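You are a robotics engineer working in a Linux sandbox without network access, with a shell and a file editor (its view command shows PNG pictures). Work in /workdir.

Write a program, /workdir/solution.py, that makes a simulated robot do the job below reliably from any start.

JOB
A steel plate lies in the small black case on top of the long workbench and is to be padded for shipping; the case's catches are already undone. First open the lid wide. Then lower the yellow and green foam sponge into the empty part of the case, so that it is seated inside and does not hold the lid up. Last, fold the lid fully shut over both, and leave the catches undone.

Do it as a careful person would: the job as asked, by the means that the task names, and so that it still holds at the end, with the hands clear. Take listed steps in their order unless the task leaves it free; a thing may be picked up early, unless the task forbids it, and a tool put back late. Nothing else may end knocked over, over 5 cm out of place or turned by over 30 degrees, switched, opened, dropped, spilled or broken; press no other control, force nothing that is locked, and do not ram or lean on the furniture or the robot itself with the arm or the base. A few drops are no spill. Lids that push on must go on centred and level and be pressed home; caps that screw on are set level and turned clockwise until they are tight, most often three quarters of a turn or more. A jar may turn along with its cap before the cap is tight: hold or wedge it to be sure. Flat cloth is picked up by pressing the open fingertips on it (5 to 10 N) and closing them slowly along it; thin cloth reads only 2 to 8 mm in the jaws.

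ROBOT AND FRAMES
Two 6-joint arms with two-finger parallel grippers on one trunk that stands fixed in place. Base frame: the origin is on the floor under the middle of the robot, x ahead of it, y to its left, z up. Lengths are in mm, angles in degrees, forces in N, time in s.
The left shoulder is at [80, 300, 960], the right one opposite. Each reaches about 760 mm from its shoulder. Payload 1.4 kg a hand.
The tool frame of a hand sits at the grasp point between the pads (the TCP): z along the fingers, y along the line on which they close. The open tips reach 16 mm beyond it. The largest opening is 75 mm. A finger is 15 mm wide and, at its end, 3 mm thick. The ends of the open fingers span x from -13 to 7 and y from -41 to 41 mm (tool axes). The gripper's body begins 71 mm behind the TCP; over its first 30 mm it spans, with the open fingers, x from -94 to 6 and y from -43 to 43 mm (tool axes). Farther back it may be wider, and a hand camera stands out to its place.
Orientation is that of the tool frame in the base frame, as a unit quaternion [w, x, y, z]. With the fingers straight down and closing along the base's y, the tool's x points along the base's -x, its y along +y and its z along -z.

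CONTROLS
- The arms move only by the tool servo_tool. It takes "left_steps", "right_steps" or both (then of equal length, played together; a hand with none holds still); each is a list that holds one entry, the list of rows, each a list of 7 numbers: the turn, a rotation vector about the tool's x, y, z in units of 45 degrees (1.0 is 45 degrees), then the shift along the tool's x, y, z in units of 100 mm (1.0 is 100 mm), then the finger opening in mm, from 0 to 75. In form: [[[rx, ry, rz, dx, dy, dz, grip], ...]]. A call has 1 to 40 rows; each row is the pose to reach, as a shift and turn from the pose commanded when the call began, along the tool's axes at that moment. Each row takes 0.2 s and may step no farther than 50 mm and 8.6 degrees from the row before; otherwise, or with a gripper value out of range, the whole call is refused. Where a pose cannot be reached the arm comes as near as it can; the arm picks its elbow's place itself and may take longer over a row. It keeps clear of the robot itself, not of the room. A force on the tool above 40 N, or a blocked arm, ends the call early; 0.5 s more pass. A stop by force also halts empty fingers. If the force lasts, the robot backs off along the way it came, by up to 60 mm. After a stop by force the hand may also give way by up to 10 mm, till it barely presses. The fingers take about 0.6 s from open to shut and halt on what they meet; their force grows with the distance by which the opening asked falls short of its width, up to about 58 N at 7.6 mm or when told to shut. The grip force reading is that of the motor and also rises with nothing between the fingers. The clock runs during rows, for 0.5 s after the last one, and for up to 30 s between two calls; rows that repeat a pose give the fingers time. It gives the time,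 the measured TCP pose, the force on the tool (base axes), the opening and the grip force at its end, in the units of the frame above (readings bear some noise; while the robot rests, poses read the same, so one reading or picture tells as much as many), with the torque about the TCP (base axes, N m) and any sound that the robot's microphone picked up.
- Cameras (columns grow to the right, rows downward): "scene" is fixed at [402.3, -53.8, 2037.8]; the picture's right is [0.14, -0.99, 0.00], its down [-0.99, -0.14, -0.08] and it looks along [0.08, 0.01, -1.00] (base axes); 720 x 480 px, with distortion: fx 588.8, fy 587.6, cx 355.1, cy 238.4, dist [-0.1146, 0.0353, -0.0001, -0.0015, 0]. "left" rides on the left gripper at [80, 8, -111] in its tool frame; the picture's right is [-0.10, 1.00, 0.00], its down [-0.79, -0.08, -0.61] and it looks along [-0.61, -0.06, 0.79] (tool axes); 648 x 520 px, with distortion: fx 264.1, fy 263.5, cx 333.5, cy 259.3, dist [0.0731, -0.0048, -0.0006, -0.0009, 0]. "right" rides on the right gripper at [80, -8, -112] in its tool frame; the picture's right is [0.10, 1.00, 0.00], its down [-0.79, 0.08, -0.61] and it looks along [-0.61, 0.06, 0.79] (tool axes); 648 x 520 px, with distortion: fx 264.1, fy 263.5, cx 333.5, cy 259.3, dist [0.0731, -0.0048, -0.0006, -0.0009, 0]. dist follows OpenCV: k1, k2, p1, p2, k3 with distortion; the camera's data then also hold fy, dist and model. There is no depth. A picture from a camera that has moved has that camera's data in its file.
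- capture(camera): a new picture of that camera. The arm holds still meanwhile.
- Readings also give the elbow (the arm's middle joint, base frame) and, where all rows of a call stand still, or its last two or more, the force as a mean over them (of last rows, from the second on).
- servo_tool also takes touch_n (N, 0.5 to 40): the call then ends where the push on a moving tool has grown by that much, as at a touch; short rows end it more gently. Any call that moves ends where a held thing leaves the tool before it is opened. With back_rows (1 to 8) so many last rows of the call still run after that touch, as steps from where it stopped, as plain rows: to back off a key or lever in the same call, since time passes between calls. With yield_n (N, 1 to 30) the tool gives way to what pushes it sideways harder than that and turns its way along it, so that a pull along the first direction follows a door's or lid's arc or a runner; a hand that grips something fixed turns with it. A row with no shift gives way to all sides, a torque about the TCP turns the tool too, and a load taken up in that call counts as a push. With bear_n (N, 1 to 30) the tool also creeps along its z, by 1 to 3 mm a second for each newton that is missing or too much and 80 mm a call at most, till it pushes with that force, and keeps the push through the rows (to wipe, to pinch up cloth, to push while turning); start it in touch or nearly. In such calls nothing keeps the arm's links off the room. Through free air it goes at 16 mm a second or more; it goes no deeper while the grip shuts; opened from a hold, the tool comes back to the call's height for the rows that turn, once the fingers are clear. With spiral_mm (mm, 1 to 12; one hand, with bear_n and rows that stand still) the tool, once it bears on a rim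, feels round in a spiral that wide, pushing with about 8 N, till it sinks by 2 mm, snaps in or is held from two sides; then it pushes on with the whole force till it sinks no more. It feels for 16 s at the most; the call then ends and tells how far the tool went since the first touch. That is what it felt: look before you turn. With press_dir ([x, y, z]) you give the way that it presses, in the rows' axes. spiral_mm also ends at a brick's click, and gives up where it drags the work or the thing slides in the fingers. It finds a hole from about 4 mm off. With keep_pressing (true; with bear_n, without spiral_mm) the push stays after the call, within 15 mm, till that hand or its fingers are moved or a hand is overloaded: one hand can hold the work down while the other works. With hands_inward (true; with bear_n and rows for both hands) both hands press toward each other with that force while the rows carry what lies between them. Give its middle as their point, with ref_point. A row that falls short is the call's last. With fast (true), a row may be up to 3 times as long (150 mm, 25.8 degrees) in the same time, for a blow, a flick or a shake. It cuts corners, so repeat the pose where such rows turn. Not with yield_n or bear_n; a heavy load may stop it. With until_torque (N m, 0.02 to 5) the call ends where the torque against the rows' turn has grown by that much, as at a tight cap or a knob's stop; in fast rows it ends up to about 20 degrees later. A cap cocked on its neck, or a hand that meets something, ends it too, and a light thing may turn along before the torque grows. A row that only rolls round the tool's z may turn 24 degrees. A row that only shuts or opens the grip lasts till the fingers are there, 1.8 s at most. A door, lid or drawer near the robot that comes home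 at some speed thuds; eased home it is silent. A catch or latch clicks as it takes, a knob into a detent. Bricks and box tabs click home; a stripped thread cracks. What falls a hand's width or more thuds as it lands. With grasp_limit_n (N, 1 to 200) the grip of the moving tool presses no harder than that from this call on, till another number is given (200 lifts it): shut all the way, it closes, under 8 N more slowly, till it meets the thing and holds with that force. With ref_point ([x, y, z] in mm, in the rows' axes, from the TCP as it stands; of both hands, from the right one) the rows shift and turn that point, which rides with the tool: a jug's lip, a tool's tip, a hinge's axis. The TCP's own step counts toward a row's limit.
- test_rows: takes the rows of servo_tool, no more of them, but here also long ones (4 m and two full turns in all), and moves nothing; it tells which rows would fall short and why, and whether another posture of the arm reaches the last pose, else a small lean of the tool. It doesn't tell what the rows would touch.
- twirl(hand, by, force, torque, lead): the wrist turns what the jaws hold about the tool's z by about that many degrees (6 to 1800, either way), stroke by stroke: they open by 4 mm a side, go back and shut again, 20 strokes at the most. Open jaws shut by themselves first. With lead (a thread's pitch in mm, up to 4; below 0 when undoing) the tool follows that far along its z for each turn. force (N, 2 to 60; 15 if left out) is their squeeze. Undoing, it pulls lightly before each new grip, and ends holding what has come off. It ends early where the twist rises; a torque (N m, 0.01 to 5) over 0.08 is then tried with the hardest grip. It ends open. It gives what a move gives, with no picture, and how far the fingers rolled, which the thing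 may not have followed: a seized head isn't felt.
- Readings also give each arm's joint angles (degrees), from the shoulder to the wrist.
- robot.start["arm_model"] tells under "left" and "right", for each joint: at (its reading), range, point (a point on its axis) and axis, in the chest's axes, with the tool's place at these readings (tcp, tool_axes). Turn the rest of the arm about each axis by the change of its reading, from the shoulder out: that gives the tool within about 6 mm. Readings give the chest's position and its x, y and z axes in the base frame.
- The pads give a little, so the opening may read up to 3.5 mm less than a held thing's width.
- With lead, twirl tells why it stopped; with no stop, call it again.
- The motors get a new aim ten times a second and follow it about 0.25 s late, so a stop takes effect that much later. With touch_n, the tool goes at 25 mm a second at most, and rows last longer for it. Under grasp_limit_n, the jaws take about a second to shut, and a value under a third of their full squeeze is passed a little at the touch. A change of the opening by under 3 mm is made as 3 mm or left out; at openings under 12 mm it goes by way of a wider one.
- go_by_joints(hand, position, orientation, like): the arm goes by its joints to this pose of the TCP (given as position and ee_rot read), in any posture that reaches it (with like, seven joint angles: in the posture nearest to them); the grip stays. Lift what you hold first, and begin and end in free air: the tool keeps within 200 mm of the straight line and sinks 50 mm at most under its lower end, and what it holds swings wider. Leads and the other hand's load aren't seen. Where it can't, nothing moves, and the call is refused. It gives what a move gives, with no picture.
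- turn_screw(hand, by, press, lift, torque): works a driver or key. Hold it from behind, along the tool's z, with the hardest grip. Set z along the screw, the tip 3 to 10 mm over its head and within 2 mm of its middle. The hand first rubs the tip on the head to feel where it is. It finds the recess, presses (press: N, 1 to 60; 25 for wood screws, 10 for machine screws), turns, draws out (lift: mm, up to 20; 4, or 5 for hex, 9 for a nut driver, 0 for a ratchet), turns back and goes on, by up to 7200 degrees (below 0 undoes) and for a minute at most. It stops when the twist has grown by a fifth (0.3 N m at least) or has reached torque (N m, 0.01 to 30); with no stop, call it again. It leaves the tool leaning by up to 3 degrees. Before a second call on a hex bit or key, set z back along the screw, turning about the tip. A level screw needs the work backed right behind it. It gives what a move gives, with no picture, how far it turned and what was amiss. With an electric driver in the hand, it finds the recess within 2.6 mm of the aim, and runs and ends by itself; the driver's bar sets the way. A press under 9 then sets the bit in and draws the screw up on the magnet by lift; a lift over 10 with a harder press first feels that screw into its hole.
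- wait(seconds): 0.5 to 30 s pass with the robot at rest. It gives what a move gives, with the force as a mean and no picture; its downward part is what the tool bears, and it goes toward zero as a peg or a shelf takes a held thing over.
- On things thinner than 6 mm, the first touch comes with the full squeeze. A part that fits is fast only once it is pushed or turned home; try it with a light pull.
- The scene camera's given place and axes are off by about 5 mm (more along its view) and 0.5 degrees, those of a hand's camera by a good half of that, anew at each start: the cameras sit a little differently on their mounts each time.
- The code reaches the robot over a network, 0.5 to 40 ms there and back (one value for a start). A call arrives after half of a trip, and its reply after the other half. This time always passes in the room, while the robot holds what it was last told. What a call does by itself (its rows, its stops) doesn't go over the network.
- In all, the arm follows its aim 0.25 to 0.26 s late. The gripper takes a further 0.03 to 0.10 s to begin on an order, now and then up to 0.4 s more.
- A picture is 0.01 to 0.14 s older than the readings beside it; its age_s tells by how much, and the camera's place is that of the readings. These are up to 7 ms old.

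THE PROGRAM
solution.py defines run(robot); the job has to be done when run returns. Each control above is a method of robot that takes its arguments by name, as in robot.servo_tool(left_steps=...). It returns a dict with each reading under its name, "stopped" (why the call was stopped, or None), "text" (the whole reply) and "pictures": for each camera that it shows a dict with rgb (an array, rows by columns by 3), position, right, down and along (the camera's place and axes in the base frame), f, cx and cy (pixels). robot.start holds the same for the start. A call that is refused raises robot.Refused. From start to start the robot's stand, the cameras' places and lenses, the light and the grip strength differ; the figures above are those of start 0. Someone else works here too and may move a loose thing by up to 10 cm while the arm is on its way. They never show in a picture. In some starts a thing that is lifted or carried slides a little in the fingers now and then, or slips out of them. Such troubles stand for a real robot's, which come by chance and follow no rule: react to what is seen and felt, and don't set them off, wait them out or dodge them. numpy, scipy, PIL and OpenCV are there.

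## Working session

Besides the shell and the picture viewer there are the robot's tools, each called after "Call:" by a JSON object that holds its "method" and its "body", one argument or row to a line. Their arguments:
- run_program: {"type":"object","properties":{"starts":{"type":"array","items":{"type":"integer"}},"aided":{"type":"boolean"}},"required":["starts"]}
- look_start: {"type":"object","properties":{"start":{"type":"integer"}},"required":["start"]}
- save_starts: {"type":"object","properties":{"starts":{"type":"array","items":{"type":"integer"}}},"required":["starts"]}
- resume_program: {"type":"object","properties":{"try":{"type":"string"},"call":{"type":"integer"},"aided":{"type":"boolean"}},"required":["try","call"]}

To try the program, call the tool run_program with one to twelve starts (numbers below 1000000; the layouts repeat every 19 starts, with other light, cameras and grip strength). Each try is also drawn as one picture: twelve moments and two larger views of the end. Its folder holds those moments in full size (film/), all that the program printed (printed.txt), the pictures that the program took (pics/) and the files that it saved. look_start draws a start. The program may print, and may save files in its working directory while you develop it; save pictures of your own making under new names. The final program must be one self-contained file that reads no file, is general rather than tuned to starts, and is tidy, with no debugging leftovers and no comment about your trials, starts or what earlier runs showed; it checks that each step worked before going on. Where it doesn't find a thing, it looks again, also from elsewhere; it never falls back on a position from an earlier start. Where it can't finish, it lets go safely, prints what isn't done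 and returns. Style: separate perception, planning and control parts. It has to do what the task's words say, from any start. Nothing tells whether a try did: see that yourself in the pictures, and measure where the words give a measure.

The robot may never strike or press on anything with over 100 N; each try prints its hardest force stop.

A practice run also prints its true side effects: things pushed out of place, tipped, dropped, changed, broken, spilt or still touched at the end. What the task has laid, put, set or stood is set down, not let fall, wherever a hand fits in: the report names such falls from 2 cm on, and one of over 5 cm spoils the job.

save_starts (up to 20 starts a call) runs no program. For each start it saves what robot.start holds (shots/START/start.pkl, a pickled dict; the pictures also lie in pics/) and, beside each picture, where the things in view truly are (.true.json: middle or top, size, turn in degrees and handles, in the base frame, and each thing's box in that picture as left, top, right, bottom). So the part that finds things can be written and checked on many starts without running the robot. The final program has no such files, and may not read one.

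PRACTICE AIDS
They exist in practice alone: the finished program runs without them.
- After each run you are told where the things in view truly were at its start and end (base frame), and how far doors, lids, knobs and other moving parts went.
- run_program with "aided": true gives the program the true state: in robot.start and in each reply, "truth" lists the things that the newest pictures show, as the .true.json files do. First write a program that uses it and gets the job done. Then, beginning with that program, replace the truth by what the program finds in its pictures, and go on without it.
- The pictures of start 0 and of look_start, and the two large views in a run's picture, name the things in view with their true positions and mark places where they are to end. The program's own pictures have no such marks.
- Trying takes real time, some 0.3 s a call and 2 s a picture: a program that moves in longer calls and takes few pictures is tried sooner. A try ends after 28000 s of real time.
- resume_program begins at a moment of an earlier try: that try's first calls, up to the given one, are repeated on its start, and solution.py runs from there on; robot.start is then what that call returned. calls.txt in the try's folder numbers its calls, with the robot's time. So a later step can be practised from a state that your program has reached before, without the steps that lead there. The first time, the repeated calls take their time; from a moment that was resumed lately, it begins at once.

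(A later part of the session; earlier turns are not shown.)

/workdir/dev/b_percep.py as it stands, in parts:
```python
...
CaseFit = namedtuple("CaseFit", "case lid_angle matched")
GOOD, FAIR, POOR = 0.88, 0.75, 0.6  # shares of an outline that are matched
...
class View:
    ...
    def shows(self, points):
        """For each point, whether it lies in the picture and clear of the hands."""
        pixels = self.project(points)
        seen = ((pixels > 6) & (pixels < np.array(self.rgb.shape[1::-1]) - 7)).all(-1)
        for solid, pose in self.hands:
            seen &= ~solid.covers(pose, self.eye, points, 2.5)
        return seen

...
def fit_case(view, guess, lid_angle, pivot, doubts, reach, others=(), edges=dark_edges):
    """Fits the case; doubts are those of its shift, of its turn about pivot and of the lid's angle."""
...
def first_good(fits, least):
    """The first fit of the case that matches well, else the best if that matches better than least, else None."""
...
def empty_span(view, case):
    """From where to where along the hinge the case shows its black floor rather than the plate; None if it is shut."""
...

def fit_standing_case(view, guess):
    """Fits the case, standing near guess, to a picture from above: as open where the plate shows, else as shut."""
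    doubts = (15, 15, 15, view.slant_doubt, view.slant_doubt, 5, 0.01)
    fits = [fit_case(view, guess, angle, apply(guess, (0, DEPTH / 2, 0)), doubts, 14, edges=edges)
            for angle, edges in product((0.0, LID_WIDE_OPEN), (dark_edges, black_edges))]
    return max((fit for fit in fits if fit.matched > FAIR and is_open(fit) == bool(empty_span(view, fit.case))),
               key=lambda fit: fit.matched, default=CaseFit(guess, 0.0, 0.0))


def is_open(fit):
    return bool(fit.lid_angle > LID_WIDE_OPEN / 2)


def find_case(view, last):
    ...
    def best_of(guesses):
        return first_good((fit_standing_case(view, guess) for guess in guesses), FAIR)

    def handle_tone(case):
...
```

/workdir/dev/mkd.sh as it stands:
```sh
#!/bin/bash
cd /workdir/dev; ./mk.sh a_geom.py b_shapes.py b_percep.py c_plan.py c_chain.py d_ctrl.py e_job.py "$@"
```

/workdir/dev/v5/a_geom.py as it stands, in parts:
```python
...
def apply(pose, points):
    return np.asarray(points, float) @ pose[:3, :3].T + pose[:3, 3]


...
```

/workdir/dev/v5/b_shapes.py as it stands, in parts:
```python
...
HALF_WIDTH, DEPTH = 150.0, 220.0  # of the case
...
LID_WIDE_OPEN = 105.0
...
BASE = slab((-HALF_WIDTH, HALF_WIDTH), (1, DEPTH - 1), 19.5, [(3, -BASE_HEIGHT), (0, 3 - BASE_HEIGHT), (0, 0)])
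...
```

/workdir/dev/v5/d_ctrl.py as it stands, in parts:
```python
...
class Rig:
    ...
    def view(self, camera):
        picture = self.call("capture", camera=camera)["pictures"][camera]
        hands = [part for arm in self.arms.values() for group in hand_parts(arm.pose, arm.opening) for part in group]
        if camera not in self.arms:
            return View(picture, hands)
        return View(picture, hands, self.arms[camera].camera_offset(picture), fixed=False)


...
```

```bash
cd /workdir; cat dev/b_shapes.py; cat dev/e_job.py
```

```text
class Solid:
    """A convex body, given by its corners."""

    def __init__(self, corners):
        self.corners = np.array(corners, float)
        hull = ConvexHull(self.corners)
        self.planes = hull.equations
        self.edges = np.array([(face, other, *np.delete(hull.simplices[face], i))
                               for face, others in enumerate(hull.neighbors)
                               for i, other in enumerate(others) if face < other])

    def outline(self, pose, eye, pitch):
        """Points along the silhouette seen from eye, pitch radians apart, and the outward direction at each."""
        eye = apply(inverse(pose), eye)
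        facing = self.planes[:, :3] @ eye + self.planes[:, 3] > 0
        rim = self.edges[facing[self.edges[:, 0]] != facing[self.edges[:, 1]]]
        points, normals = [np.zeros((0, 3))], [np.zeros((0, 3))]
        for a, b in zip(self.corners[rim[:, 2]], self.corners[rim[:, 3]]):
            count = int(norm(unit(a - eye) - unit(b - eye)) / pitch + 0.6)
            if count:
                normal = unit(np.cross(a - eye, b - eye))
                share = (np.arange(count) + 0.5) / count
                share = share * norm(a - eye) / (share * norm(a - eye) + (1 - share) * norm(b - eye))
                points.append(a + share[:, None] * (b - a))
                normals.append(np.tile(normal * np.sign(normal @ (a - self.corners.mean(0))), (count, 1)))
        return apply(pose, np.vstack(points)), np.vstack(normals) @ pose[:3, :3].T

    def covers(self, pose, eye, points, margin=0.0):
        """For each point, whether the line of sight to it passes through this body."""
        eye = apply(inverse(pose), eye)
        slope = (apply(inverse(pose), points) - eye) @ self.planes[:, :3].T
        cut = (margin - self.planes[:, :3] @ eye - self.planes[:, 3]) / np.where(abs(slope) < 1e-9, 1e-9, slope)
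        return np.where(slope < 0, cut, 0).max(1) < np.where(slope >= 0, cut, 1e9).min(1)

    def gap(self, pose, points):
        """About how far the nearest of the points stays off this body; below 0 if one is inside."""
        return (apply(inverse(pose), points) @ self.planes[:, :3].T + self.planes[:, 3]).max(1).min()

    def wires(self):
        """Points along the edges."""
        return np.linspace(self.corners[self.edges[:, 2]], self.corners[self.edges[:, 3]], 6).reshape(-1, 3)


def box(xs, ys, zs):
    return Solid([(x, y, z) for x in xs for y in ys for z in zs])


def slab(xs, ys, radius, profile):
    """A plate with rounded corners; profile lists the inset and the height of its layers."""
    middles = [(xs[1] - radius, ys[1] - radius), (xs[0] + radius, ys[1] - radius),
               (xs[0] + radius, ys[0] + radius), (xs[1] - radius, ys[0] + radius)]
    return Solid([(x + (radius - inset) * np.cos(angle), y + (radius - inset) * np.sin(angle), height)
                  for quarter, (x, y) in enumerate(middles)
                  for angle in np.radians(90 * quarter + np.linspace(0, 90, 4))
                  for inset, height in profile])


# ======================================================================================
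# The things and the hand
# ======================================================================================

HALF_WIDTH, DEPTH = 150.0, 220.0  # of the case
LID_THICKNESS, BASE_HEIGHT, INNER_HEIGHT = 22.0, 38.0, 33.0
LID_WIDE_OPEN = 105.0
RIM_HEIGHT = 958.0  # over the floor, on a workbench; the pictures refine it
LID = slab((-HALF_WIDTH, HALF_WIDTH), (0.5, DEPTH - 0.5), 14.5,
           [(8, 2.3), (2.3, 4.6), (0, 10.3), (0, 13.5), (2.6, 19.9), (9, 22.5)])
BASE = slab((-HALF_WIDTH, HALF_WIDTH), (1, DEPTH - 1), 19.5, [(3, -BASE_HEIGHT), (0, 3 - BASE_HEIGHT), (0, 0)])
HANDLE = Solid([(x, 247.5 + 5.8 * np.cos(angle), -15 + 7.8 * np.sin(angle))
                for x in (-50, 50) for angle in np.radians(np.arange(0, 360, 45))])
FITTINGS = ([box((x - 9, x + 9), (219, 256), (-22, -7)) for x in (-56, 56)]  # the handle's bends
            + [box((x - 20, x + 20), (219, 262), (-12, 14)) for x in (-99, 99)])  # the undone catches
HINGE = box((-138, 138), (4, 14), (-8, 4))  # in the lid's frame
WALL, PLATE_THICKNESS = 5.0, 12.0
WALLS = ([box((x, x + WALL), (0, DEPTH), (-BASE_HEIGHT, 0)) for x in (-HALF_WIDTH, HALF_WIDTH - WALL)]
         + [box((-HALF_WIDTH, HALF_WIDTH), (y, y + WALL), (-BASE_HEIGHT, 0)) for y in (0, DEPTH - WALL)])

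SPONGE_HALF = np.array([46.5, 31.5, 16.0])
SPONGE = slab((-46.5, 46.5), (-31.5, 31.5), 7, [(2, -16), (0, -14), (0, 16.5)])

FULL_OPENING, TIP_REACH = 75.0, 16.0
FINGER_SECTIONS = [(16, -4.7, 2.8), (10, -11.2, 3.0), (-8, -24.4, 6.8), (-45, -47.5, 21.4)]  # z, least x, thickness
FINGER_HALVES = [Solid([(x, y, z) for z, back, thickness in sections for x in (back, 5.7) for y in (0, thickness)])
                 for sections in (FINGER_SECTIONS[:3], FINGER_SECTIONS[2:])]
FINGER_ROOT = box((-70, 9), (-1, 35), (-70, -43))
HAND_BODY = [box((-95, 6), (-70, 70), (-110, -66)), box((-85, 0), (-40, 40), (-200, -100))]
HAND_CAMERA = box((0, 95), (-10, 26), (-127, -96))


def hand_parts(pose, opening):
    """The ends of the fingers, and the rest of the hand."""
    sides = [pose @ np.diag([1, side, 1, 1]) @ shift(0, opening / 2, 0) for side in (-1, 1)]
    return ([(half, side) for side in sides for half in FINGER_HALVES],
            [(FINGER_ROOT, side) for side in sides] + [(part, pose) for part in HAND_BODY])


# ======================================================================================
# The job
# ======================================================================================


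class Job:
    """The steps of the job. Each hand's readings are off in their own way, so each goes by its own camera."""

    def __init__(self, robot):
        self.rig = Rig(robot)
        self.left, self.right = self.rig.arms["left"], self.rig.arms["right"]
        self.case = None
        self.low_error = self.high_error = np.eye(4)  # from the surveyed case to where the right hand finds it
        self.lid_open = self.seated = self.done = False
        self.nudges, self.variations = 0, {}

    def advance(self):
        """Looks at how things stand and takes the step that is due."""
        scene = self.survey()
        self.case, self.lid_open = scene.case, scene.is_open
        if scene.is_open:
            overhang = find_overhang(scene, 3 if self.nudges < 3 else -4)
            self.seated = is_in_case(scene) and not overhang
        if self.seated:
            if scene.is_open:
                self.shut_lid()
            self.confirm_shut()
        elif not scene.is_open:
            self.open_lid()
        elif is_in_case(scene):
            self.nudge_sponge(scene, overhang)
        else:
            self.bed_sponge(scene)

    def vary(self, name, *values):
        """The next of these values in turn, so that a step that failed is not repeated just as it was."""
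        return next(self.variations.setdefault(name, cycle(values)))

    def unfinished(self):
        return ", ".join(step for step, done in (("opening the lid", self.lid_open or self.seated),
                                                 ("seating the sponge", self.seated),
                                                 ("shutting the lid", self.done)) if not done)

    # ---- Looking ----

    def prepare(self):
        for arm in (self.left, self.right):
            arm.camera_offset(self.rig.robot.start["pictures"][arm.side])
            arm.park(back=0)
            self.rig.view(arm.side)

    def survey(self):
        """The scene from the fixed camera or, failing that, from a hand held high."""
        scene = read_scene(self.rig.view("scene"), self.case)
        for arm in (self.left, self.right):
            if scene is None:
                self.clear_hands()
                arm.move(LOOKOUTS[arm.side])
                scene = read_scene(self.rig.view("scene"), self.case) or read_scene(self.rig.view(arm.side), self.case)
                arm.move(PARKED[arm.side])
        expect(scene, "the case, the plate or the sponge is not to be seen")
        return scene

    def sight_case(self, arm, guess, *lid_angles, lid_doubt=0.01, others=()):
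        """The case and its lid's angle as this hand's camera shows them."""
        fit = track_case(self.rig.view(arm.side), guess, lid_angles, arm.pose[:3, 3], lid_doubt, others)
        expect(fit, f"the {arm.side} hand doesn't see the case where it should be")
        return fit.case, fit.lid_angle

    def sight_from_side(self):
        """Brings the right hand beside the lowered lid; returns the case and the lid's angle as seen from there."""
        beside = fork_pose(self.case, 15, -50)
        if norm(self.right.command[:3, 3] - beside[:3, 3]) > 80:
            self.right.move(self.case @ shift(-250, 150, 110) @ aim(0, 80, -90), grip=FORK_WIDE)
        self.right.move(beside, grip=FORK_WIDE, step=15)
        return self.sight_case(self.right, self.case, 0, 8, lid_doubt=4)

    def clear_hands(self):
        self.left.park()
        self.right.park()

    # ---- The lid ----

    def prise_lid(self):
        """Slides a left fingertip up the front wall till it catches the lid's edge, and lifts that a little."""
        left = self.left
        start, aside = self.vary("prising", (-8, 0), (-14, -25), (-4, 25))
        left.move(self.case @ shift(aside, 285, 80) @ aim(-90, 45), grip=HOOK_OPENING)
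        case, _ = self.sight_case(left, self.case, 0)
        left.move(hook_pose(case, 255, 70), hook_pose(case, 235, 25), step=15)
        nearer = case @ shift(0, 10, 0)  # from too far a guess, the wall's foot could be taken for the handle
        case, _ = self.sight_case(left, nearer, 0)
        left.move(hook_pose(case, 235, 25), hook_pose(case, 229, start + 12), step=6)
        left.glide(hook_pose(case, 226, start))

        def pressed(y, z, angle, inward, upward):
            force = (case @ turn(X, angle))[:3, :3] @ (0, -inward, upward)
            return left.pushing(hook_pose(case, y, z, angle), force, HOOK_TIP)

        left.move(pressed(DEPTH, start, 0, 2, 0), pressed(DEPTH, start, 0, 4, 0), step=3)
        left.move(*[pressed(DEPTH, z, 0, 4, 1.5) for z in np.arange(start, 8, 2)], step=3)
        left.move(*[pressed(DEPTH - 3, 0, angle, 4, 2) for angle in range(2, 16)], step=5)
        _, y, z = apply(inverse(case) @ left.pose, HOOK_TIP)
        return case, heading((y, z))

    def fork_lid(self, case, angle):
        """Slides the right fingers loosely over the side of the raised lid; returns the case and the lid's angle."""
        right = self.right
        for depth in (-12, FORK_DEPTH):
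            case, angle = self.sight_case(right, case, angle, 0, lid_doubt=5)
            expect(angle > 10, "the lid is not raised")
            right.glide(fork_pose(case, angle, depth), within=3)
        right.set_grip(FORK_NARROW)
        return case, angle

    def swing_lid(self, case, start, ends):
        """Carries the forked lid along its arc, checking at each of the ends that it has come along."""
        right = self.right
        for end in ends:
            right.move(*fork_arc(case, start, end), step=10)
            view = self.rig.view("right")
            expect(shows_lid(view, forked_lid(right.pose)), "the lid has left the fingers")
            fit = track_case(view, case, (end,), right.pose[:3, 3], 5)
            if fit and fit.matched > FAIR:
                case = fit.case
            start = end
        return case

    def open_lid(self):
        left, right = self.left, self.right
        case, _ = self.sight_from_side()
        hooked_case, angle = self.prise_lid()
        case, angle = self.fork_lid(case, angle)
        self.low_error = case @ inverse(self.case)
        left.move(hook_pose(hooked_case, 240, 50), hook_pose(hooked_case, 290, 80), step=10)
        left.move(PARKED["left"], grip=FULL_OPENING)
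        case = self.swing_lid(case, angle, (50, 85))
        self.high_error = case @ inverse(self.case)
        right.move(*fork_arc(case, 85, LID_WIDE_OPEN + 1), step=5)
        right.set_grip(FORK_WIDE)
        right.move(fork_pose(case, LID_WIDE_OPEN, -55), step=10)

    def shut_lid(self):
        right = self.right
        case = self.high_error @ self.case
        aside = shift(0, self.vary("shutting", 0, 25, -25), 0)
        right.move(fork_pose(case, LID_WIDE_OPEN, -55) @ aside, grip=FORK_WIDE)
        case, angle = self.fork_lid(case, LID_WIDE_OPEN)
        self.swing_lid(case, angle, (75, 45))
        case = self.low_error @ self.case
        right.move(*fork_arc(case, 45, 14), step=10)
        right.move(raised(fork_pose(case, 0, 22, FORK_NARROW / 2), 22), step=4)
        right.settle(36)
        right.move(shift(*case[:3, :3] @ (-32, 0, 0)) @ right.command, step=2)
        right.move(fork_pose(case, 10, -50), step=10, grip=FORK_WIDE)

    def confirm_shut(self):
        """Measures the gap under the lid from the side, and clears the hands."""
        _, angle = self.sight_from_side()
        self.seated = angle < 2.5
        expect(self.seated, "something holds the lid up")
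        self.clear_hands()
        self.done = not self.survey().is_open

    # ---- The sponge ----

    def bed_sponge(self, scene):
        left = self.left
        transfer = self.reach_sponge(scene)
        left.set_grip(0, rest=5, grasp_limit_n=10)
        taken_from = left.command
        try:
            self.lay_sponge(transfer)
        except Trouble:
            left.set_grip(0, rest=5)
            if left.opening > 12:
                left.move(raised(left.command, 15), raised(taken_from, CARRY_HEIGHT + 15), taken_from, step=12)
            raise
        finally:
            left.set_grip(FULL_OPENING, rest=2)
        self.leave_sponge()

    def leave_sponge(self):
        left = self.left
        left.move(hover(left.command, 15, 30), hover(left.command, 50, 60), step=8)
        left.move(hover(left.command, 100, 20), PARKED["left"], grip=FULL_OPENING)

    def reach_sponge(self, scene):
        """Sets the open left hand round the sponge, looking again on the way, since it may be moved meanwhile."""
        left = self.left
        sponge = rested(scene.sponge, scene)
        for _ in range(3):
            transfer = plan_transfer(left.chain, scene._replace(sponge=sponge))
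            expect(transfer, "the sponge lies where the hand can't take it")
            left.move(hover(transfer.sponge @ transfer.grip, 60, 70), grip=FULL_OPENING)
            sponge = find_sponge(self.rig.view("left"), transfer.sponge[:3, 3], 160,
                                 scene.case[2, 3] + np.array([-55, 45]), (15, 15, 15, 10, 10, 10), (0, -25, 25))
            expect(sponge is not None, "the sponge is no longer where it was")
            if sponge[:3, 0] @ transfer.sponge[:3, 0] < 0:
                sponge = sponge @ turn(Z, 180)
            change = inverse(transfer.sponge) @ sponge
            if norm(change[:2, 3]) < 30 and norm(turn_vector(change)) < 12:
                break
        for back, up, tries in ((15, 36, 1), (6, 23, 1), (2, 11, 1), (0, 0, 2)):
            left.glide(hover(sponge @ transfer.grip, back, up), within=3, tries=tries)
            sponge, matched = fit_sponge(self.rig.view("left"), sponge, (8, 8, 6, 2, 2, 4), 20)
            expect(matched > POOR, "the sponge has moved under the hand")
        return transfer._replace(sponge=sponge, grip=inverse(sponge) @ left.pose)

    def lay_sponge(self, transfer):
        """Carries the held sponge low over the front wall and lowers it onto its bed."""
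        left = self.left
        held = inverse(transfer.grip)

        def sight_held():
            view = self.rig.view("left")
            pixel = held_patch(view, left.pose @ held)
            expect(pixel is not None and left.opening > 12, "the sponge is not in the hand")
            return view, left.pose[:3, :3].T @ view.ray(pixel) * norm((left.pose @ held)[:3, 3] - view.eye)

        def carrying(case, place, up, pitch=CARRY_PITCH, slid=np.zeros(3)):
            return case @ raised(place, up) @ turn(Y, -pitch) @ transfer.grip @ shift(*-slid)

        _, gripped = sight_held()
        outside = frame(transfer.bed[:3, :3], (-20, 335, transfer.bed[2, 3]))
        start = carrying(self.case, outside, CARRY_HEIGHT + 10)
        left.move(raised(left.command, max(25, start[2, 3] - left.command[2, 3])), step=8)
        left.move(start, step=12, swing=4)
        view, seen = sight_held()
        case, _ = self.sight_case(left, self.case, LID_WIDE_OPEN, others=[(SPONGE, left.pose @ held)])
        left.glide(carrying(case, shift(0, -10, 0) @ outside, CARRY_HEIGHT, slid=seen - gripped), within=3)
        left.glide(carrying(case, shift(0, -160, 0) @ outside, CARRY_HEIGHT, slid=seen - gripped), step=10, tries=1)
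        left.glide(carrying(case, transfer.bed, CARRY_HEIGHT, slid=seen - gripped), step=10, within=3)
        view, seen = sight_held()
        left.glide(carrying(case, transfer.bed, 20, CARRY_PITCH / 2, seen - gripped), step=6, tries=1)
        left.glide(carrying(case, transfer.bed, -5, 0, seen - gripped), step=4, tries=1)

    def nudge_sponge(self, scene, overhang):
        """Pushes a sponge that has caught on a wall or on the plate into the empty part."""
        left = self.left
        self.nudges += 1
        case, way = self.case, plan_nudge(left.chain, scene, overhang)
        expect(way, "the sponge has caught where the hand can't push it")
        above, beside, *stroke = way
        for viewpoint in (shift(0, 300, 70) @ aim(-90, 45), above):
            left.move(case @ viewpoint, grip=NUDGE_OPENING)
            sponge = case @ inverse(scene.case) @ scene.sponge
            case, _ = self.sight_case(left, case, LID_WIDE_OPEN, others=[(SPONGE, sponge)])
        left.glide(case @ above, within=3)
        left.glide(case @ beside, within=3)
        for pose in stroke:
            left.glide(case @ pose, step=4, tries=1)
        self.leave_sponge()


def run(robot):
    job = Job(robot)
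    job.prepare()
    for _ in range(14):
        try:
            job.advance()
        except Trouble as trouble:
            print(f"Starting the step over: {trouble}.")
            job.clear_hands()
        if job.done:
            return
    job.clear_hands()
    print(f"Not done: {job.unfinished()}.")
```

```bash
cd /workdir; cat dev/a_geom.py dev/c_plan.py dev/c_chain.py dev/d_ctrl.py; cat dev/shp.py; cat dev/sum.sh
```

```text
"""Opens the small case, beds the sponge in its empty part and shuts the lid again.

Lengths are in mm, angles in degrees, forces in N. Poses are 4 x 4 matrices.
The case's frame lies in the middle of its hinge: x along the hinge, y toward the handle, z up.
"""
from collections import namedtuple
from contextlib import suppress
from itertools import cycle, product

import cv2
import numpy as np
from scipy.spatial import ConvexHull
from scipy.spatial.transform import Rotation

# ======================================================================================
# Geometry
# ======================================================================================

X, Y, Z = np.eye(3)
inverse = np.linalg.inv
norm = np.linalg.norm


def unit(vector):
    return np.asarray(vector, float) / norm(vector)


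def frame(axes=np.eye(3), origin=(0, 0, 0)):
    pose = np.eye(4)
    pose[:3, :3], pose[:3, 3] = axes, origin
    return pose


def shift(x, y, z):
    return frame(origin=(x, y, z))


def turn(axis, degrees):
    return frame(cv2.Rodrigues(np.asarray(axis, float) * np.radians(degrees))[0])


def turn_vector(pose):
    return np.degrees(Rotation.from_matrix(pose[:3, :3]).as_rotvec())


def apply(pose, points):
    return np.asarray(points, float) @ pose[:3, :3].T + pose[:3, 3]


def blend(start, end, share):
    """The pose that lies this share of the way from start to end."""
    step = inverse(start) @ end
    return start @ shift(*share * step[:3, 3]) @ turn(turn_vector(step), share)


def raised(pose, height):
    return shift(0, 0, height) @ pose


def heading(direction):
    return np.degrees(np.arctan2(direction[1], direction[0]))


def aim(azimuth, tilt, roll=0.0):
    """Fingers that lean from straight down by tilt toward azimuth, rolled about their own axis."""
    return turn(Z, azimuth) @ turn(Y, 180 - tilt) @ turn(Z, roll)


# ======================================================================================
# Planning
# ======================================================================================

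PARKED = {"left": shift(270, 400, 1015) @ aim(0, 15), "right": shift(270, -400, 1015) @ aim(0, 15)}
LOOKOUTS = {"left": shift(370, 130, 1115) @ aim(-30, 28), "right": shift(370, -130, 1115) @ aim(30, 28)}

HOOK_OPENING = 50.0
HOOK_TIP = np.array([0.0, HOOK_OPENING / 2, TIP_REACH])  # the leading edge of the lower fingertip
FORK_WIDE, FORK_NARROW, FORK_DEPTH, FORK_RADIUS = 58.0, 31.0, 35.0, 185.0
NUDGE_OPENING = 16.0
CARRY_HEIGHT, CARRY_PITCH = INNER_HEIGHT + 14, 8.0  # over the bed; raising the far end spares the arm's reach

Transfer = namedtuple("Transfer", "sponge grip bed")  # grip: the tool in the sponge's frame; bed: in the case's frame
Overhang = namedtuple("Overhang", "length outward border")  # border: how far along outward it lies in the case's frame


def hook_pose(case, y, z, lid_angle=0.0):
    """The left hand, one finger over the other, with the lower tip at (0, y, z) of the lid."""
    return frame(case[:3, :3], apply(case @ turn(X, lid_angle), (0, y, z))) @ aim(-90, 55, -90) @ shift(*-HOOK_TIP)


def fork_pose(case, lid_angle, depth, z=LID_THICKNESS / 2 + 1):
    """The right hand with a finger on either face of the lid, the tips this deep in from its near side."""
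    tips = case @ turn(X, lid_angle) @ shift(depth - HALF_WIDTH, FORK_RADIUS, z)
    return tips @ aim(0, 84, -90) @ shift(0, 0, -TIP_REACH)


def forked_lid(hand):
    """The pose of the lid that lies in the fingers of the right hand."""
    return hand @ inverse(fork_pose(np.eye(4), 0, FORK_DEPTH))


def fork_arc(case, start, end):
    return [fork_pose(case, angle, FORK_DEPTH) for angle in np.linspace(start, end, int(abs(end - start) / 2) + 2)[1:]]


def hover(grasp, back, up):
    """The pose drawn back and up from a grasp, within the plane between the fingers."""
    ahead = unit(np.cross(grasp[:3, 1], Z))
    return shift(*up * np.cross(ahead, grasp[:3, 1]) - back * ahead) @ grasp


def obstacles(scene):
    """The solids of the case's lower half, with the plate."""
    filled = (scene.span[1], HALF_WIDTH) if sum(scene.span) < 0 else (-HALF_WIDTH, scene.span[0])
    return WALLS + FITTINGS + [HANDLE, box(filled, (0, DEPTH), (-BASE_HEIGHT, PLATE_THICKNESS - INNER_HEIGHT))]


def clearance(tool, opening, scene):
    """How far the left hand at this pose stays off the bench, the open case and the plate."""
    fingers, rest = hand_parts(tool, opening)
    points = np.vstack([apply(pose, part.wires()) for part, pose in fingers + rest + [(HAND_CAMERA, tool)]])
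    return min(points[:, 2].min() - scene.case[2, 3] + BASE_HEIGHT,
               LID.gap(scene.case @ turn(X, LID_WIDE_OPEN), points),
               *(solid.gap(scene.case, points) for solid in obstacles(scene)))


def rested(sponge, scene):
    """The sponge, raised as far as it would else reach into the bench or the case."""
    points = apply(scene.case, np.vstack([solid.wires() for solid in obstacles(scene)]))
    sunk = scene.case[2, 3] - BASE_HEIGHT - apply(sponge, SPONGE.corners)[:, 2].min()
    touching = [rise for rise in range(0, 60, 2) if SPONGE.gap(raised(sponge, rise), points) < 0]
    return raised(sponge, max(0, sunk, *touching))


def plan_transfer(chain, scene):
    """The grip and the bed that leave the left arm the most room, in reach and in clearance; None if it has none."""
    def comfort(tool):
        return min(chain.ease(raised(tool, 35)) / 45, clearance(tool, FULL_OPENING, scene) / 10, 1)

    sponge = scene.sponge
    if sponge[:3, 0] @ (sponge[:3, 3] - chain.points[0]) < 0:
        sponge = sponge @ turn(Z, 180)
    pitch = np.degrees(np.arcsin(sponge[2, 0]))
    lean = pitch / 2 if abs(pitch) > 10 else 0  # a sponge that is found propped up keeps some of its slope till let go
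    middle = shift(np.mean(scene.span), 143, SPONGE_HALF[2] - INNER_HEIGHT + SPONGE_HALF[0] * np.radians(abs(lean)))
    beds = [middle @ turn(Z, yaw) @ turn(Y, -lean) for yaw in (-82, -92, -72, -104)]
    plans = []
    for tilt in (35, 40, 44, 48, 30, 25):
        grip = shift(-20, 0, 11.5) @ aim(0, tilt - lean)
        at_bed, bed = max(((comfort(scene.case @ bed @ grip), bed) for bed in beds), key=lambda pair: pair[0])
        plans.append((min(at_bed, comfort(rested(sponge, scene) @ grip)), Transfer(sponge, grip, bed)))
    room, transfer = max(plans, key=lambda plan: plan[0])
    return transfer if room > -0.5 else None


def is_in_case(scene):
    x, y, _ = apply(inverse(scene.case), scene.sponge[:3, 3])
    return abs(x) < HALF_WIDTH and 0 < y < DEPTH - WALL


def find_overhang(scene, margin):
    """A border of the empty part that the sponge doesn't keep this margin from, the front wall first; else None."""
    corners = apply(inverse(scene.case) @ scene.sponge, SPONGE.corners)
    overhangs = [Overhang((corners @ outward).max() - border, outward, border)
                 for outward, border in ((Y, DEPTH - WALL), (X, scene.span[1]), (-X, -scene.span[0]))]
    return next((overhang for overhang in overhangs if overhang.length > -margin), None)


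def plan_nudge(chain, scene, overhang):
    """The left hand's way, in the case's frame, that pushes the sponge off a wall or off the plate, or None."""
    def comfort(way):
        return min(min(chain.ease(tool) / 45, clearance(tool, NUDGE_OPENING, scene) / 10) for tool in scene.case @ way)

    length, outward, border = overhang
    x, y, _ = apply(inverse(scene.case), scene.sponge[:3, 3])
    line = np.array([np.clip(x, -120, 120), min(y + 10, 180), 0])
    over_plate, over_catch = border < HALF_WIDTH - 2 * WALL, outward @ Y > 0 and abs(x) > 55
    low = -10 if over_plate else 21 if over_catch else 10
    tips = [shift(*line + outward * (border + beyond - line @ outward) + z * Z)
            for beyond, z in ((length + 28, low + 35), (length + 28, low), (-10, low), (-25, -8), (-38, -10))]
    way = max((tips @ aim(azimuth, tilt) @ shift(0, 0, -TIP_REACH)
               for azimuth, tilt in product((-90, -75, -105, -60), (40, 46, 52, 56))), key=comfort)
    return list(way) if comfort(way) > 0 else None


class Chain:
    """Kinematics and springiness of one arm."""

    STIFFNESS = np.radians([80.0, 80.0, 80.0, 10.0, 10.0, 10.0])  # N m per degree
    ELBOW, LEAST_BEND = 2, 28.0  # with a straighter elbow, the arm neither follows nor feels well

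    def __init__(self, model, chest):
        self.used = [i for i, axis in enumerate(model["axis"]) if norm(axis) > 0.5]
        self.home = np.array(model["at"])[self.used]
        self.limits = np.array(model["range"])[self.used]
        self.points = apply(chest, np.array(model["point"])[self.used])
        self.axes = np.array([chest[:3, :3] @ unit(model["axis"][i]) for i in self.used])
        self.tool = chest @ frame(Rotation.from_matrix(np.transpose(model["tool_axes"])).as_matrix(), model["tcp"])

    def forward(self, joints):
        """The tool's pose, and a point and the direction of each joint's axis."""
        pose, points, axes = np.eye(4), [], []
        for point, axis, angle in zip(self.points, self.axes, joints - self.home):
            points.append(apply(pose, point))
            axes.append(pose[:3, :3] @ axis)
            step = turn(axis, angle)
            step[:3, 3] = point - step[:3, :3] @ point
            pose = pose @ step
        return pose @ self.tool, np.array(points), np.array(axes)

    def solve(self, target, joints):
        """The joint angles that come nearest to target, and by how much they miss it."""
        for _ in range(60):
            pose, points, axes = self.forward(joints)
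            miss = np.r_[target[:3, 3] - pose[:3, 3], 200 * np.radians(turn_vector(target @ inverse(pose)))]
            if norm(miss) < 0.05:
                break
            jacobian = np.vstack([np.cross(axes, pose[:3, 3] - points).T, 200 * axes.T])
            step = np.degrees(jacobian.T @ np.linalg.solve(jacobian @ jacobian.T + 25 * np.eye(6), miss))
            joints = np.clip(joints + step * min(1, 15 / max(abs(step).max(), 1e-9)), *self.limits.T)
        return joints, norm(miss)

    def ease(self, target):
        """How many degrees the joints stay from their limits at target; below 0 if it is out of reach."""
        swivel = heading(target[:3, 3] - self.points[0]) - heading(self.tool[:3, 3] - self.points[0])
        joints, miss = self.solve(target, np.r_[self.home[0] - swivel, 35, 90, 30, self.home[4:]])
        room = min(*(joints - self.limits[:, 0]), *(self.limits[:, 1] - joints), joints[self.ELBOW] - self.LEAST_BEND)
        return room if miss < 0.5 else min(room, 0) - miss

    def unstretched(self, poses, joints):
        """The poses of a way that starts at joints, up to where the elbow would become too straight."""
        least = min(self.LEAST_BEND, joints[self.ELBOW] - 10)
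        for count, pose in enumerate(poses):
            joints, _ = self.solve(pose, joints)
            if joints[self.ELBOW] < least:
                return poses[:count]
        return poses

    def levers(self, joints, point):
        """The torque on each joint for each newton at a point of the tool."""
        pose, points, axes = self.forward(joints)
        return np.cross(axes, apply(pose, point) - points) / 1000

    def pushing(self, pose, force, point, joints):
        """The pose to command so that the soft arm, held at pose, pushes with force at point."""
        joints, _ = self.solve(pose, joints)
        return self.forward(joints + self.levers(joints, point) @ force / self.STIFFNESS)[0]


# ======================================================================================
# Control
# ======================================================================================


class Trouble(Exception):
    """A step did not work."""


def expect(condition, complaint):
    if not condition:
        raise Trouble(complaint)


class Rig:
    """The robot with its newest readings."""

    def __init__(self, robot):
        self.robot = robot
        self.readings = dict(robot.start)
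        self.arms = {side: Arm(self, side) for side in ("left", "right")}

    def call(self, name, **arguments):
        try:
            reply = getattr(self.robot, name)(**arguments)
        except self.robot.Refused as refusal:
            raise Trouble(f"{name} was refused: {refusal}") from refusal
        self.readings.update(reply)
        return reply

    def view(self, camera):
        picture = self.call("capture", camera=camera)["pictures"][camera]
        hands = [part for arm in self.arms.values() for group in hand_parts(arm.pose, arm.opening) for part in group]
        if camera not in self.arms:
            return View(picture, hands)
        return View(picture, hands, self.arms[camera].camera_offset(picture), fixed=False)


class Arm:
    """One arm. It keeps track of the pose last commanded, since rows are counted from there."""

    def __init__(self, rig, side):
        self.rig, self.side = rig, side
        chest = frame(np.transpose(rig.readings["chest axes"]), rig.readings["chest position"])
        self.chain = Chain(rig.readings["arm_model"][side], chest)
        self.command, self.grip = self.pose, min(self.opening, FULL_OPENING)
        self.mount, self.mount_matched = np.zeros(3), 0.5

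    def reading(self, name):
        return self.rig.readings[f"{self.side}_{name}"]

    @property
    def pose(self):
        w, x, y, z = self.reading("ee_rot")
        return frame(Rotation.from_quat([x, y, z, w]).as_matrix(), self.reading("position"))

    @property
    def lag(self):
        """How far the hand is off its command."""
        return self.pose[:3, 3] - self.command[:3, 3]

    @property
    def opening(self):
        return self.reading("grip_width")

    @property
    def joints(self):
        return np.array(self.reading("joint angles"))[self.chain.used]

    def camera_offset(self, picture):
        """What to add to the given place of this hand's camera; measured till a picture shows the fingers well."""
        if self.mount_matched < GOOD:
            mount, matched = fit_mount(picture, self.pose, self.opening)
            if matched > self.mount_matched:
                self.mount, self.mount_matched = mount, matched
        return self.pose[:3, :3] @ self.mount

    def move(self, *waypoints, grip=None, step=25.0, swing=6.0, rest=0, **options):
        """Goes through the waypoints in rows of at most step mm and swing degrees, then rests for some rows."""
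        poses, last = [], self.command
        for pose in waypoints:
            way = inverse(last) @ pose
            count = int(max(norm(way[:3, 3]) / step, norm(turn_vector(way)) / swing)) + 1
            poses += [blend(last, pose, (i + 1) / count) for i in range(count)]
            last = pose
        poses = self.chain.unstretched(poses + [last] * rest, self.joints)
        self.grip = self.grip if grip is None else float(grip)
        for first in range(0, len(poses), 40):
            batch = poses[first:first + 40]
            ways = [inverse(self.command) @ pose for pose in batch]
            rows = [np.r_[turn_vector(way) / 45, way[:3, 3] / 100, self.grip].tolist() for way in ways]
            reply = self.rig.call("servo_tool", **{f"{self.side}_steps": [rows]}, **options)
            cut_short = reply["stopped"] or any("out of reach" in name for name in reply)
            self.command = self.pose if cut_short else batch[-1]
            expect(not reply["stopped"], f"the {self.side} hand was stopped: {reply['stopped']}")
            if norm(self.command[:3, 3] - batch[-1][:3, 3]) > 20:
                break
        expect(norm(self.command[:3, 3] - last[:3, 3]) < 20, f"the {self.side} hand can't reach its goal")

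    def set_grip(self, opening, rest=1, **options):
        self.move(grip=opening, rest=rest, **options)

    def glide(self, target, step=6.0, within=2.0, tries=4):
        """Goes to a pose nearby and takes out what the soft joints leave of the way."""
        for share in [1.0] + [0.8] * (tries - 1):
            miss = target[:3, 3] - self.pose[:3, 3]
            if share < 1 and norm(miss) < within:
                break
            self.move(frame(target[:3, :3], self.command[:3, 3] + share * miss), step=step, rest=1)
            expect(norm(self.lag) < 24, f"something is in the {self.side} hand's way")

    def settle(self, most):
        """Sinks in small steps till the hand rests lightly on something, by so many mm at the most."""
        lags = [self.lag[2]]
        while lags[-1] - min(lags) < 6 and 4 * len(lags) <= most:
            self.move(raised(self.command, -4), step=2.5)
            lags.append(self.lag[2])

    def pushing(self, pose, force, point):
        return self.chain.pushing(pose, force, point, self.joints)

    def park(self, back=60):
        """Stops pressing, backs out along the fingers, rises and goes beside the work; each as far as it can."""
        parked = PARKED[self.side]
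        if norm(self.command[:3, 3] - parked[:3, 3]) < 30 and self.grip == FULL_OPENING:
            return
        if norm(self.lag) > 12:
            with suppress(Trouble):
                self.move(self.pose, step=45, swing=8)
        if back:
            with suppress(Trouble):
                self.move(self.command @ shift(0, 0, -back), step=10)
        if self.command[2, 3] < parked[2, 3]:
            with suppress(Trouble):
                self.move(raised(self.command, parked[2, 3] - self.command[2, 3]), step=15)
        with suppress(Trouble):
            self.move(parked, grip=FULL_OPENING)
for f in ('a_geom.py','b_shapes.py','b_percep.py'): exec(open('/workdir/dev/'+f).read())
import pickle, time, glob
from scipy.optimize import least_squares
from scipy.sparse import lil_matrix
np.set_printoptions(precision=2, suppress=True, linewidth=170)
def hp(s,h):
    w,x,y,z=s[h+'_ee_rot']; return frame(Rotation.from_quat([x,y,z,w]).as_matrix(),s[h+'_position'])
def edge_pts(view,parts,others,edges,reach=3):
    points,normals,owners=silhouette(view,parts,others)
    px=view.project(points); out=view.project(points+.5*normals)-px; out/=norm(out,axis=1,keepdims=True)
    off=np.arange(-reach-1.5,reach+1.6,.5); E=edges(view,px[:,None]+off[:,None]*out[:,None]); off=off[3:-3]
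    k=E.argmax(1); q=E.max(1); ok=(q>.25)&(k>0)&(k<len(off)-1)
    i=np.arange(len(k))[ok]; k=k[ok]; a,b,c=E[i,k-1],E[i,k],E[i,k+1]
    r=off[k]+.25*(a-c)/np.minimum(a-2*b+c,-1e-6)
    uv=px[ok]+r[:,None]*out[ok]
    K=np.array([[view.focal[0],0,view.centre[0]],[0,view.focal[1],view.centre[1]],[0,0,1]])
    xy=cv2.undistortPointsIter(uv[:,None],K,view.distortion,None,None,(3,30,1e-8))[:,0]
    return np.c_[xy,np.ones(len(xy))],uv,owners[ok],points[ok]
def sdist(view,corners,rays):
    # signed angular distance (px) of rays from the cone round the corners (camera frame)
    L=apply(inverse(view.pose),corners); L/=norm(L,axis=1,keepdims=True)
    h=ConvexHull(np.vstack([L,[0,0,0]])); pl=h.equations[(h.simplices==len(L)).any(1),:3]
    return ((rays/norm(rays,axis=1,keepdims=True))@pl.T).max(1)*view.focal[0]
def solve(obs,corners_fn,p0,psig,nsig):
    # obs: (view,rays,owners,ctx,n0); corners_fn(p,ctx,n)->list of corner arrays
    k=len(p0); m=len(obs[0][4])
    def f(x):
        r=[(x[:k]-p0)/psig]
        for i,(v,rays,own,ctx,n0) in enumerate(obs):
            n=x[k+i*m:k+i*m+m]; C=corners_fn(x[:k],ctx,n); d=np.zeros(len(rays))
            for j,c in enumerate(C):
                if (own==j).any(): d[own==j]=sdist(v,c,rays[own==j])
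            r+=[np.sign(d)*np.sqrt(np.log1p((d/.7)**2))*.6,n/(nsig(ctx) if callable(nsig) else nsig)]
        return np.concatenate(r)
    x0=np.concatenate([p0]+[o[4] for o in obs]); S=lil_matrix((len(f(x0)),len(x0)),dtype=int); S[:,:k]=1; a=k
    for i,o in enumerate(obs): b=a+len(o[1])+m; S[a:b,k+i*m:k+i*m+m]=1; a=b
    from scipy.optimize._numdiff import approx_derivative
    def jac(x): return approx_derivative(f,x,'2-point',abs_step=.02,sparsity=S).toarray()
    r=least_squares(f,x0,jac,max_nfev=15)
    print('cost',round(r.cost,1),'n',len(r.fun))
    return r.x[:k],r.x[k:].reshape(-1,m)
def draw(view,parts,others,sc=1.,crop=None):
    im=(255*(view.rgb[...,::-1]/255.)**.7).astype(np.uint8); o=np.zeros(2)
    if crop: im=im[crop[1]:crop[1]+crop[3],crop[0]:crop[0]+crop[2]]; o=np.array(crop[:2])
    im=cv2.resize(im,None,fx=sc,fy=sc,interpolation=cv2.INTER_CUBIC)
    for q in view.project(silhouette(view,parts,others)[0]): cv2.circle(im,tuple(((q-o+.5)*sc).astype(int)),1,(0,0,255),-1)
    return im
def grid(ims,c,out='/tmp/a.png'):
    H=max(a.shape[0] for a in ims);W=max(a.shape[1] for a in ims)
    M=np.zeros((H*((len(ims)+c-1)//c),W*c,3),np.uint8)
    for i,a in enumerate(ims): M[i//c*H:i//c*H+a.shape[0],i%c*W:i%c*W+a.shape[1]]=a
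    cv2.imwrite(out,M)
def mount_of(n,h):
    s=pickle.load(open(f'/workdir/shots/{n}/start.pkl','rb')); return fit_mount(s['pictures'][h],hp(s,h),s[h+'_grip_width'])
def hands(s): return [p for h in ('left','right') for grp in hand_parts(hp(s,h),s[h+'_grip_width']) for p in grp]
def case_parts(pose, lid_angle): return [(BASE, pose), (HANDLE, pose), (LID, pose @ turn(X, lid_angle))]
def things(s):
    T=s['truth']; T=T['things'] if isinstance(T,dict) else T
    return {t['name']:t for t in T}
#!/bin/bash
# usage: sum.sh RUN  : events and weakest matches of each start
for d in /workdir/runs/$1_start*; do echo "== $(basename $d) minm $(grep -E 'track_case|follow_case|find_case' $d/log.txt | grep -oE ' m [0-9.]+' | cut -c4- | sort -n | head -3 | tr '\n' ' ') $(grep is_in_case $d/log.txt | tail -1) held $(grep held_patch $d/log.txt | cut -c15- | tr -d '\n')"; grep -E '!!|None$' $d/log.txt | cut -c1-${2:-170} | uniq | head -${3:-8}; done
```

```bash
cd /workdir; python - <<'E'
p='dev/b_percep.py'
s=open(p).read()
old='''    doubts = (15, 15, 15, view.slant_doubt, view.slant_doubt, 5, 0.01)
    fits = [fit_case(view, guess, angle, apply(guess, (0, DEPTH / 2, 0)), doubts, 14, edges=edges)
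            for angle, edges in product((0.0, LID_WIDE_OPEN), (dark_edges, black_edges))]
    return max((fit for fit in fits if fit.matched > FAIR and is_open(fit) == bool(empty_span(view, fit.case))),
               key=lambda fit: fit.matched, default=CaseFit(guess, 0.0, 0.0))
'''
new='''    def plausible(fit):
        in_view = view.shows(apply(fit.case, BASE.corners)).mean() > 0.6
        return in_view and fit.matched > FAIR and is_open(fit) == bool(empty_span(view, fit.case))

    doubts = (15, 15, 15, view.slant_doubt, view.slant_doubt, 5, 0.01)
    fits = [fit_case(view, guess, angle, apply(guess, (0, DEPTH / 2, 0)), doubts, 14, edges=edges)
            for angle, edges in product((0.0, LID_WIDE_OPEN), (dark_edges, black_edges))]
    return max(filter(plausible, fits), key=lambda fit: fit.matched, default=CaseFit(guess, 0.0, 0.0))
'''
assert old in s
open(p,'w').write(s.replace(old,new))
E
time python /tmp/v15.py
```

```text
032_start682219/snap005_scene.pkl None False
032_start682219/snap007_scene.pkl None False
032_start682219/snap037_scene.pkl None True
032_start682219/snap064_scene.pkl None True
032_start682219/snap089_scene.pkl None False
145
[[0.03 0.01 0.   0.   1.11 1.29]
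 [1.81 0.28 2.01 2.   2.69 2.47]
 [2.26 0.4  4.22 2.   4.93 7.34]]
real	3m49.888s
user	6m59.908s
sys	0m2.103s
```

```bash
cd /workdir; python - <<'E'
p='dev/b_percep.py'
s=open(p).read()
a=s.index('def fit_standing_case'); b=s.index('def is_open')
new='''def fit_standing_case(view, guess):
    """The case that stands near guess in a picture from above, open where the plate shows and else shut; or None."""
    def plausible(fit):
        in_view = view.shows(apply(fit.case, BASE.corners)).mean() > 0.6
        return in_view and is_open(fit) == bool(empty_span(view, fit.case))

    doubts = (15, 15, 15, view.slant_doubt, view.slant_doubt, 5, 0.01)
    fits = (fit_case(view, guess, angle, apply(guess, (0, DEPTH / 2, 0)), doubts, 14, edges=edges)
            for edges, angle in product((dark_edges, black_edges), (0.0, LID_WIDE_OPEN)))
    return first_good(filter(plausible, fits), FAIR)


'''
s=s[:a]+new+s[b:]
old="        return first_good((fit_standing_case(view, guess) for guess in guesses), FAIR)\n"
assert old in s
s=s.replace(old,"        return first_good(filter(None, (fit_standing_case(view, guess) for guess in guesses)), FAIR)\n")
open(p,'w').write(s)
E
time python /tmp/v15.py; cat dev/z_dbg.py
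```

```text
032_start682219/snap005_scene.pkl None False
032_start682219/snap007_scene.pkl None False
032_start682219/snap037_scene.pkl None True
032_start682219/snap064_scene.pkl None True
032_start682219/snap089_scene.pkl None False
145
[[0.   0.   0.   0.   0.74 0.71]
 [0.01 0.   0.   0.   1.75 1.28]
 [2.14 0.4  3.26 2.   3.46 7.01]]


import pickle, builtins
np.set_printoptions(precision=1, suppress=True, linewidth=170)
_log = open('log.txt', 'w', buffering=1)
def log(*a): builtins.print(*a, file=_log)
def print(*a): log('!!', *a); builtins.print(*a)
def _things(reply):
    t = reply.get('truth') or []
    return t.get('things', t) if isinstance(t, dict) else t
def _truth(reply):
    o = ''
    for x in _things(reply):
        if x['name'] == 'small socket case lid': o += f" lid={x['now']}"
        if x['name'] == 'small socket case' and 'centre' in x: o += f" case={x['centre']},{x['yaw']}"
        if x['name'] == 'sponge' and 'centre' in x:
            c = np.array(x['corners']); a = c[1] + c[2] - c[0] - c[3]; b = c[2] + c[3] - c[0] - c[1]
            o += f" sp={x['centre']},y{heading(a):.0f},p{np.degrees(np.arcsin(unit(a)[2])):.0f},r{np.degrees(np.arcsin(unit(b)[2])):.0f}"
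    return o.replace('.0', '').replace(', ', ',')
def true_case(start):
    T = {x['name']: x for x in _things(start) if 'centre' in x}
    lid = T['small socket case lid']
    return shift(*lid['pivot']) @ turn(Z, heading(lid['axis'])), T
_call = Rig.call; _n = [0]; _state = {}
def call(self, name, **a):
    r = _call(self, name, **a); _n[0] += 1; self.last = r
    if r.get('stopped'): log('!! STOPPED', r['stopped'])
    for k in r:
        if 'reach' in k or k == 'heard': log('!!', f'#{_n[0]}', k, r[k])
    if name == 'capture':
        pickle.dump(dict(self.readings), open(f'snap{_n[0]:03d}_{a["camera"]}.pkl', 'wb'))
    else:
        _state[round(self.readings['t'], 1)] = None
    return r
Rig.call = call
_move = Arm.move
def move(self, *w, **k):
    try: _move(self, *w, **k)
    finally:
        e = self.pose @ inverse(self.command)
        log(f"#{_n[0]} t{self.rig.readings['t']:.1f} {self.side[0]} {self.pose[:3, 3].round().astype(int)} e{(self.pose[:3, 3] - self.command[:3, 3]).round().astype(int)} {norm(turn_vector(e)):.1f} g{self.opening}/{self.reading('finger_force')} el{self.reading('joint angles')[3]:.0f}" + _truth(getattr(self.rig, 'last', {})))
        _state[round(self.rig.readings['t'], 1)] = {a.side: (a.command, a.grip, a.mount, a.mount_matched) for a in self.rig.arms.values()}
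        pickle.dump(_state, open('state.pkl', 'wb'))
Arm.move = move
def resume(rig, run):
    S = pickle.load(open(f'/workdir/runs/{run}/state.pkl', 'rb'))
    t = max(k for k in S if k <= rig.readings['t'] + .06 and S[k])
    for a in rig.arms.values(): a.command, a.grip, a.mount, a.mount_matched = S[t][a.side]
    _state.update({k: v for k, v in S.items() if k <= t})

def _wrap(name, show):
    f = globals()[name]
    def g(*a, **k):
        r = f(*a, **k); log('   ', name, 'None' if r is None else show(r, *a)); return r
    globals()[name] = g
_wrap('fit_mount', lambda r, *a: f'{r[0]} {r[1]:.2f}')
_wrap('track_case', lambda r, v, G, ang, piv, *a: f'{apply(r[0] @ inverse(G), piv) - piv} {turn_vector(r[0] @ inverse(G))} ang {r[1]:.1f} m {r[2]:.2f} tcp {apply(inverse(r[0]), piv)}')
_wrap('find_case', lambda r, *a: f'{r[0][:3, 3]} {heading(r[0][:3, 0]):.1f} ang {r[1]:.0f} m {r[2]:.2f}')
_wrap('fit_sponge', lambda r, v, G, *a: f'{r[0][:3, 3]} d{r[0][:3, 3] - G[:3, 3]} rot {turn_vector(r[0])} m {r[1]:.2f}')
_wrap('held_patch', lambda r, *a: r)
_wrap('is_in_case', lambda r, s: f'{r} at {apply(inverse(s.case), s.sponge[:3, 3])} {find_overhang(s, 3)}')
_wrap('plan_transfer', lambda r, *a: f'grip {r.grip[:3, 3]} tilt {np.degrees(np.arccos(-r.grip[2, 2])):.0f} bed {r.bed[:3, 3]} {heading(r.bed[:3, 0]):.0f}')
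real	2m25.502s
user	4m45.792s
sys	0m1.709s
```

```bash
cd /workdir; mkdir -p dev/v6; cp dev/{a_geom,b_shapes,b_percep,c_plan,c_chain,d_ctrl,e_job}.py dev/v6/; dev/mkd.sh; wc solution.py; awk 'length>120' solution.py; python -m pyflakes solution.py 2>&1 | head; grep -nE "pickle|open\(|truth|log\(" solution.py; python -c "import solution"; cp solution.py dev/v6/solution.py
```

```text
 1108  6418 53573 solution.py
python3.13: No module named pyflakes
176:    excess = np.log(cv2.GaussianBlur(rgb.astype(np.float32), (0, 0), 0.8) + 25) @ np.float32([-2, 4, -2])
192:        self.tones = cv2.GaussianBlur(np.log(self.rgb.astype(np.float32) + 12), (0, 0), 0.7)
397:        return in_view and is_open(fit) == bool(empty_span(view, fit.case))
405:def is_open(fit):
430:    if fit is None or is_open(fit):
503:    if not is_open(fit):
```

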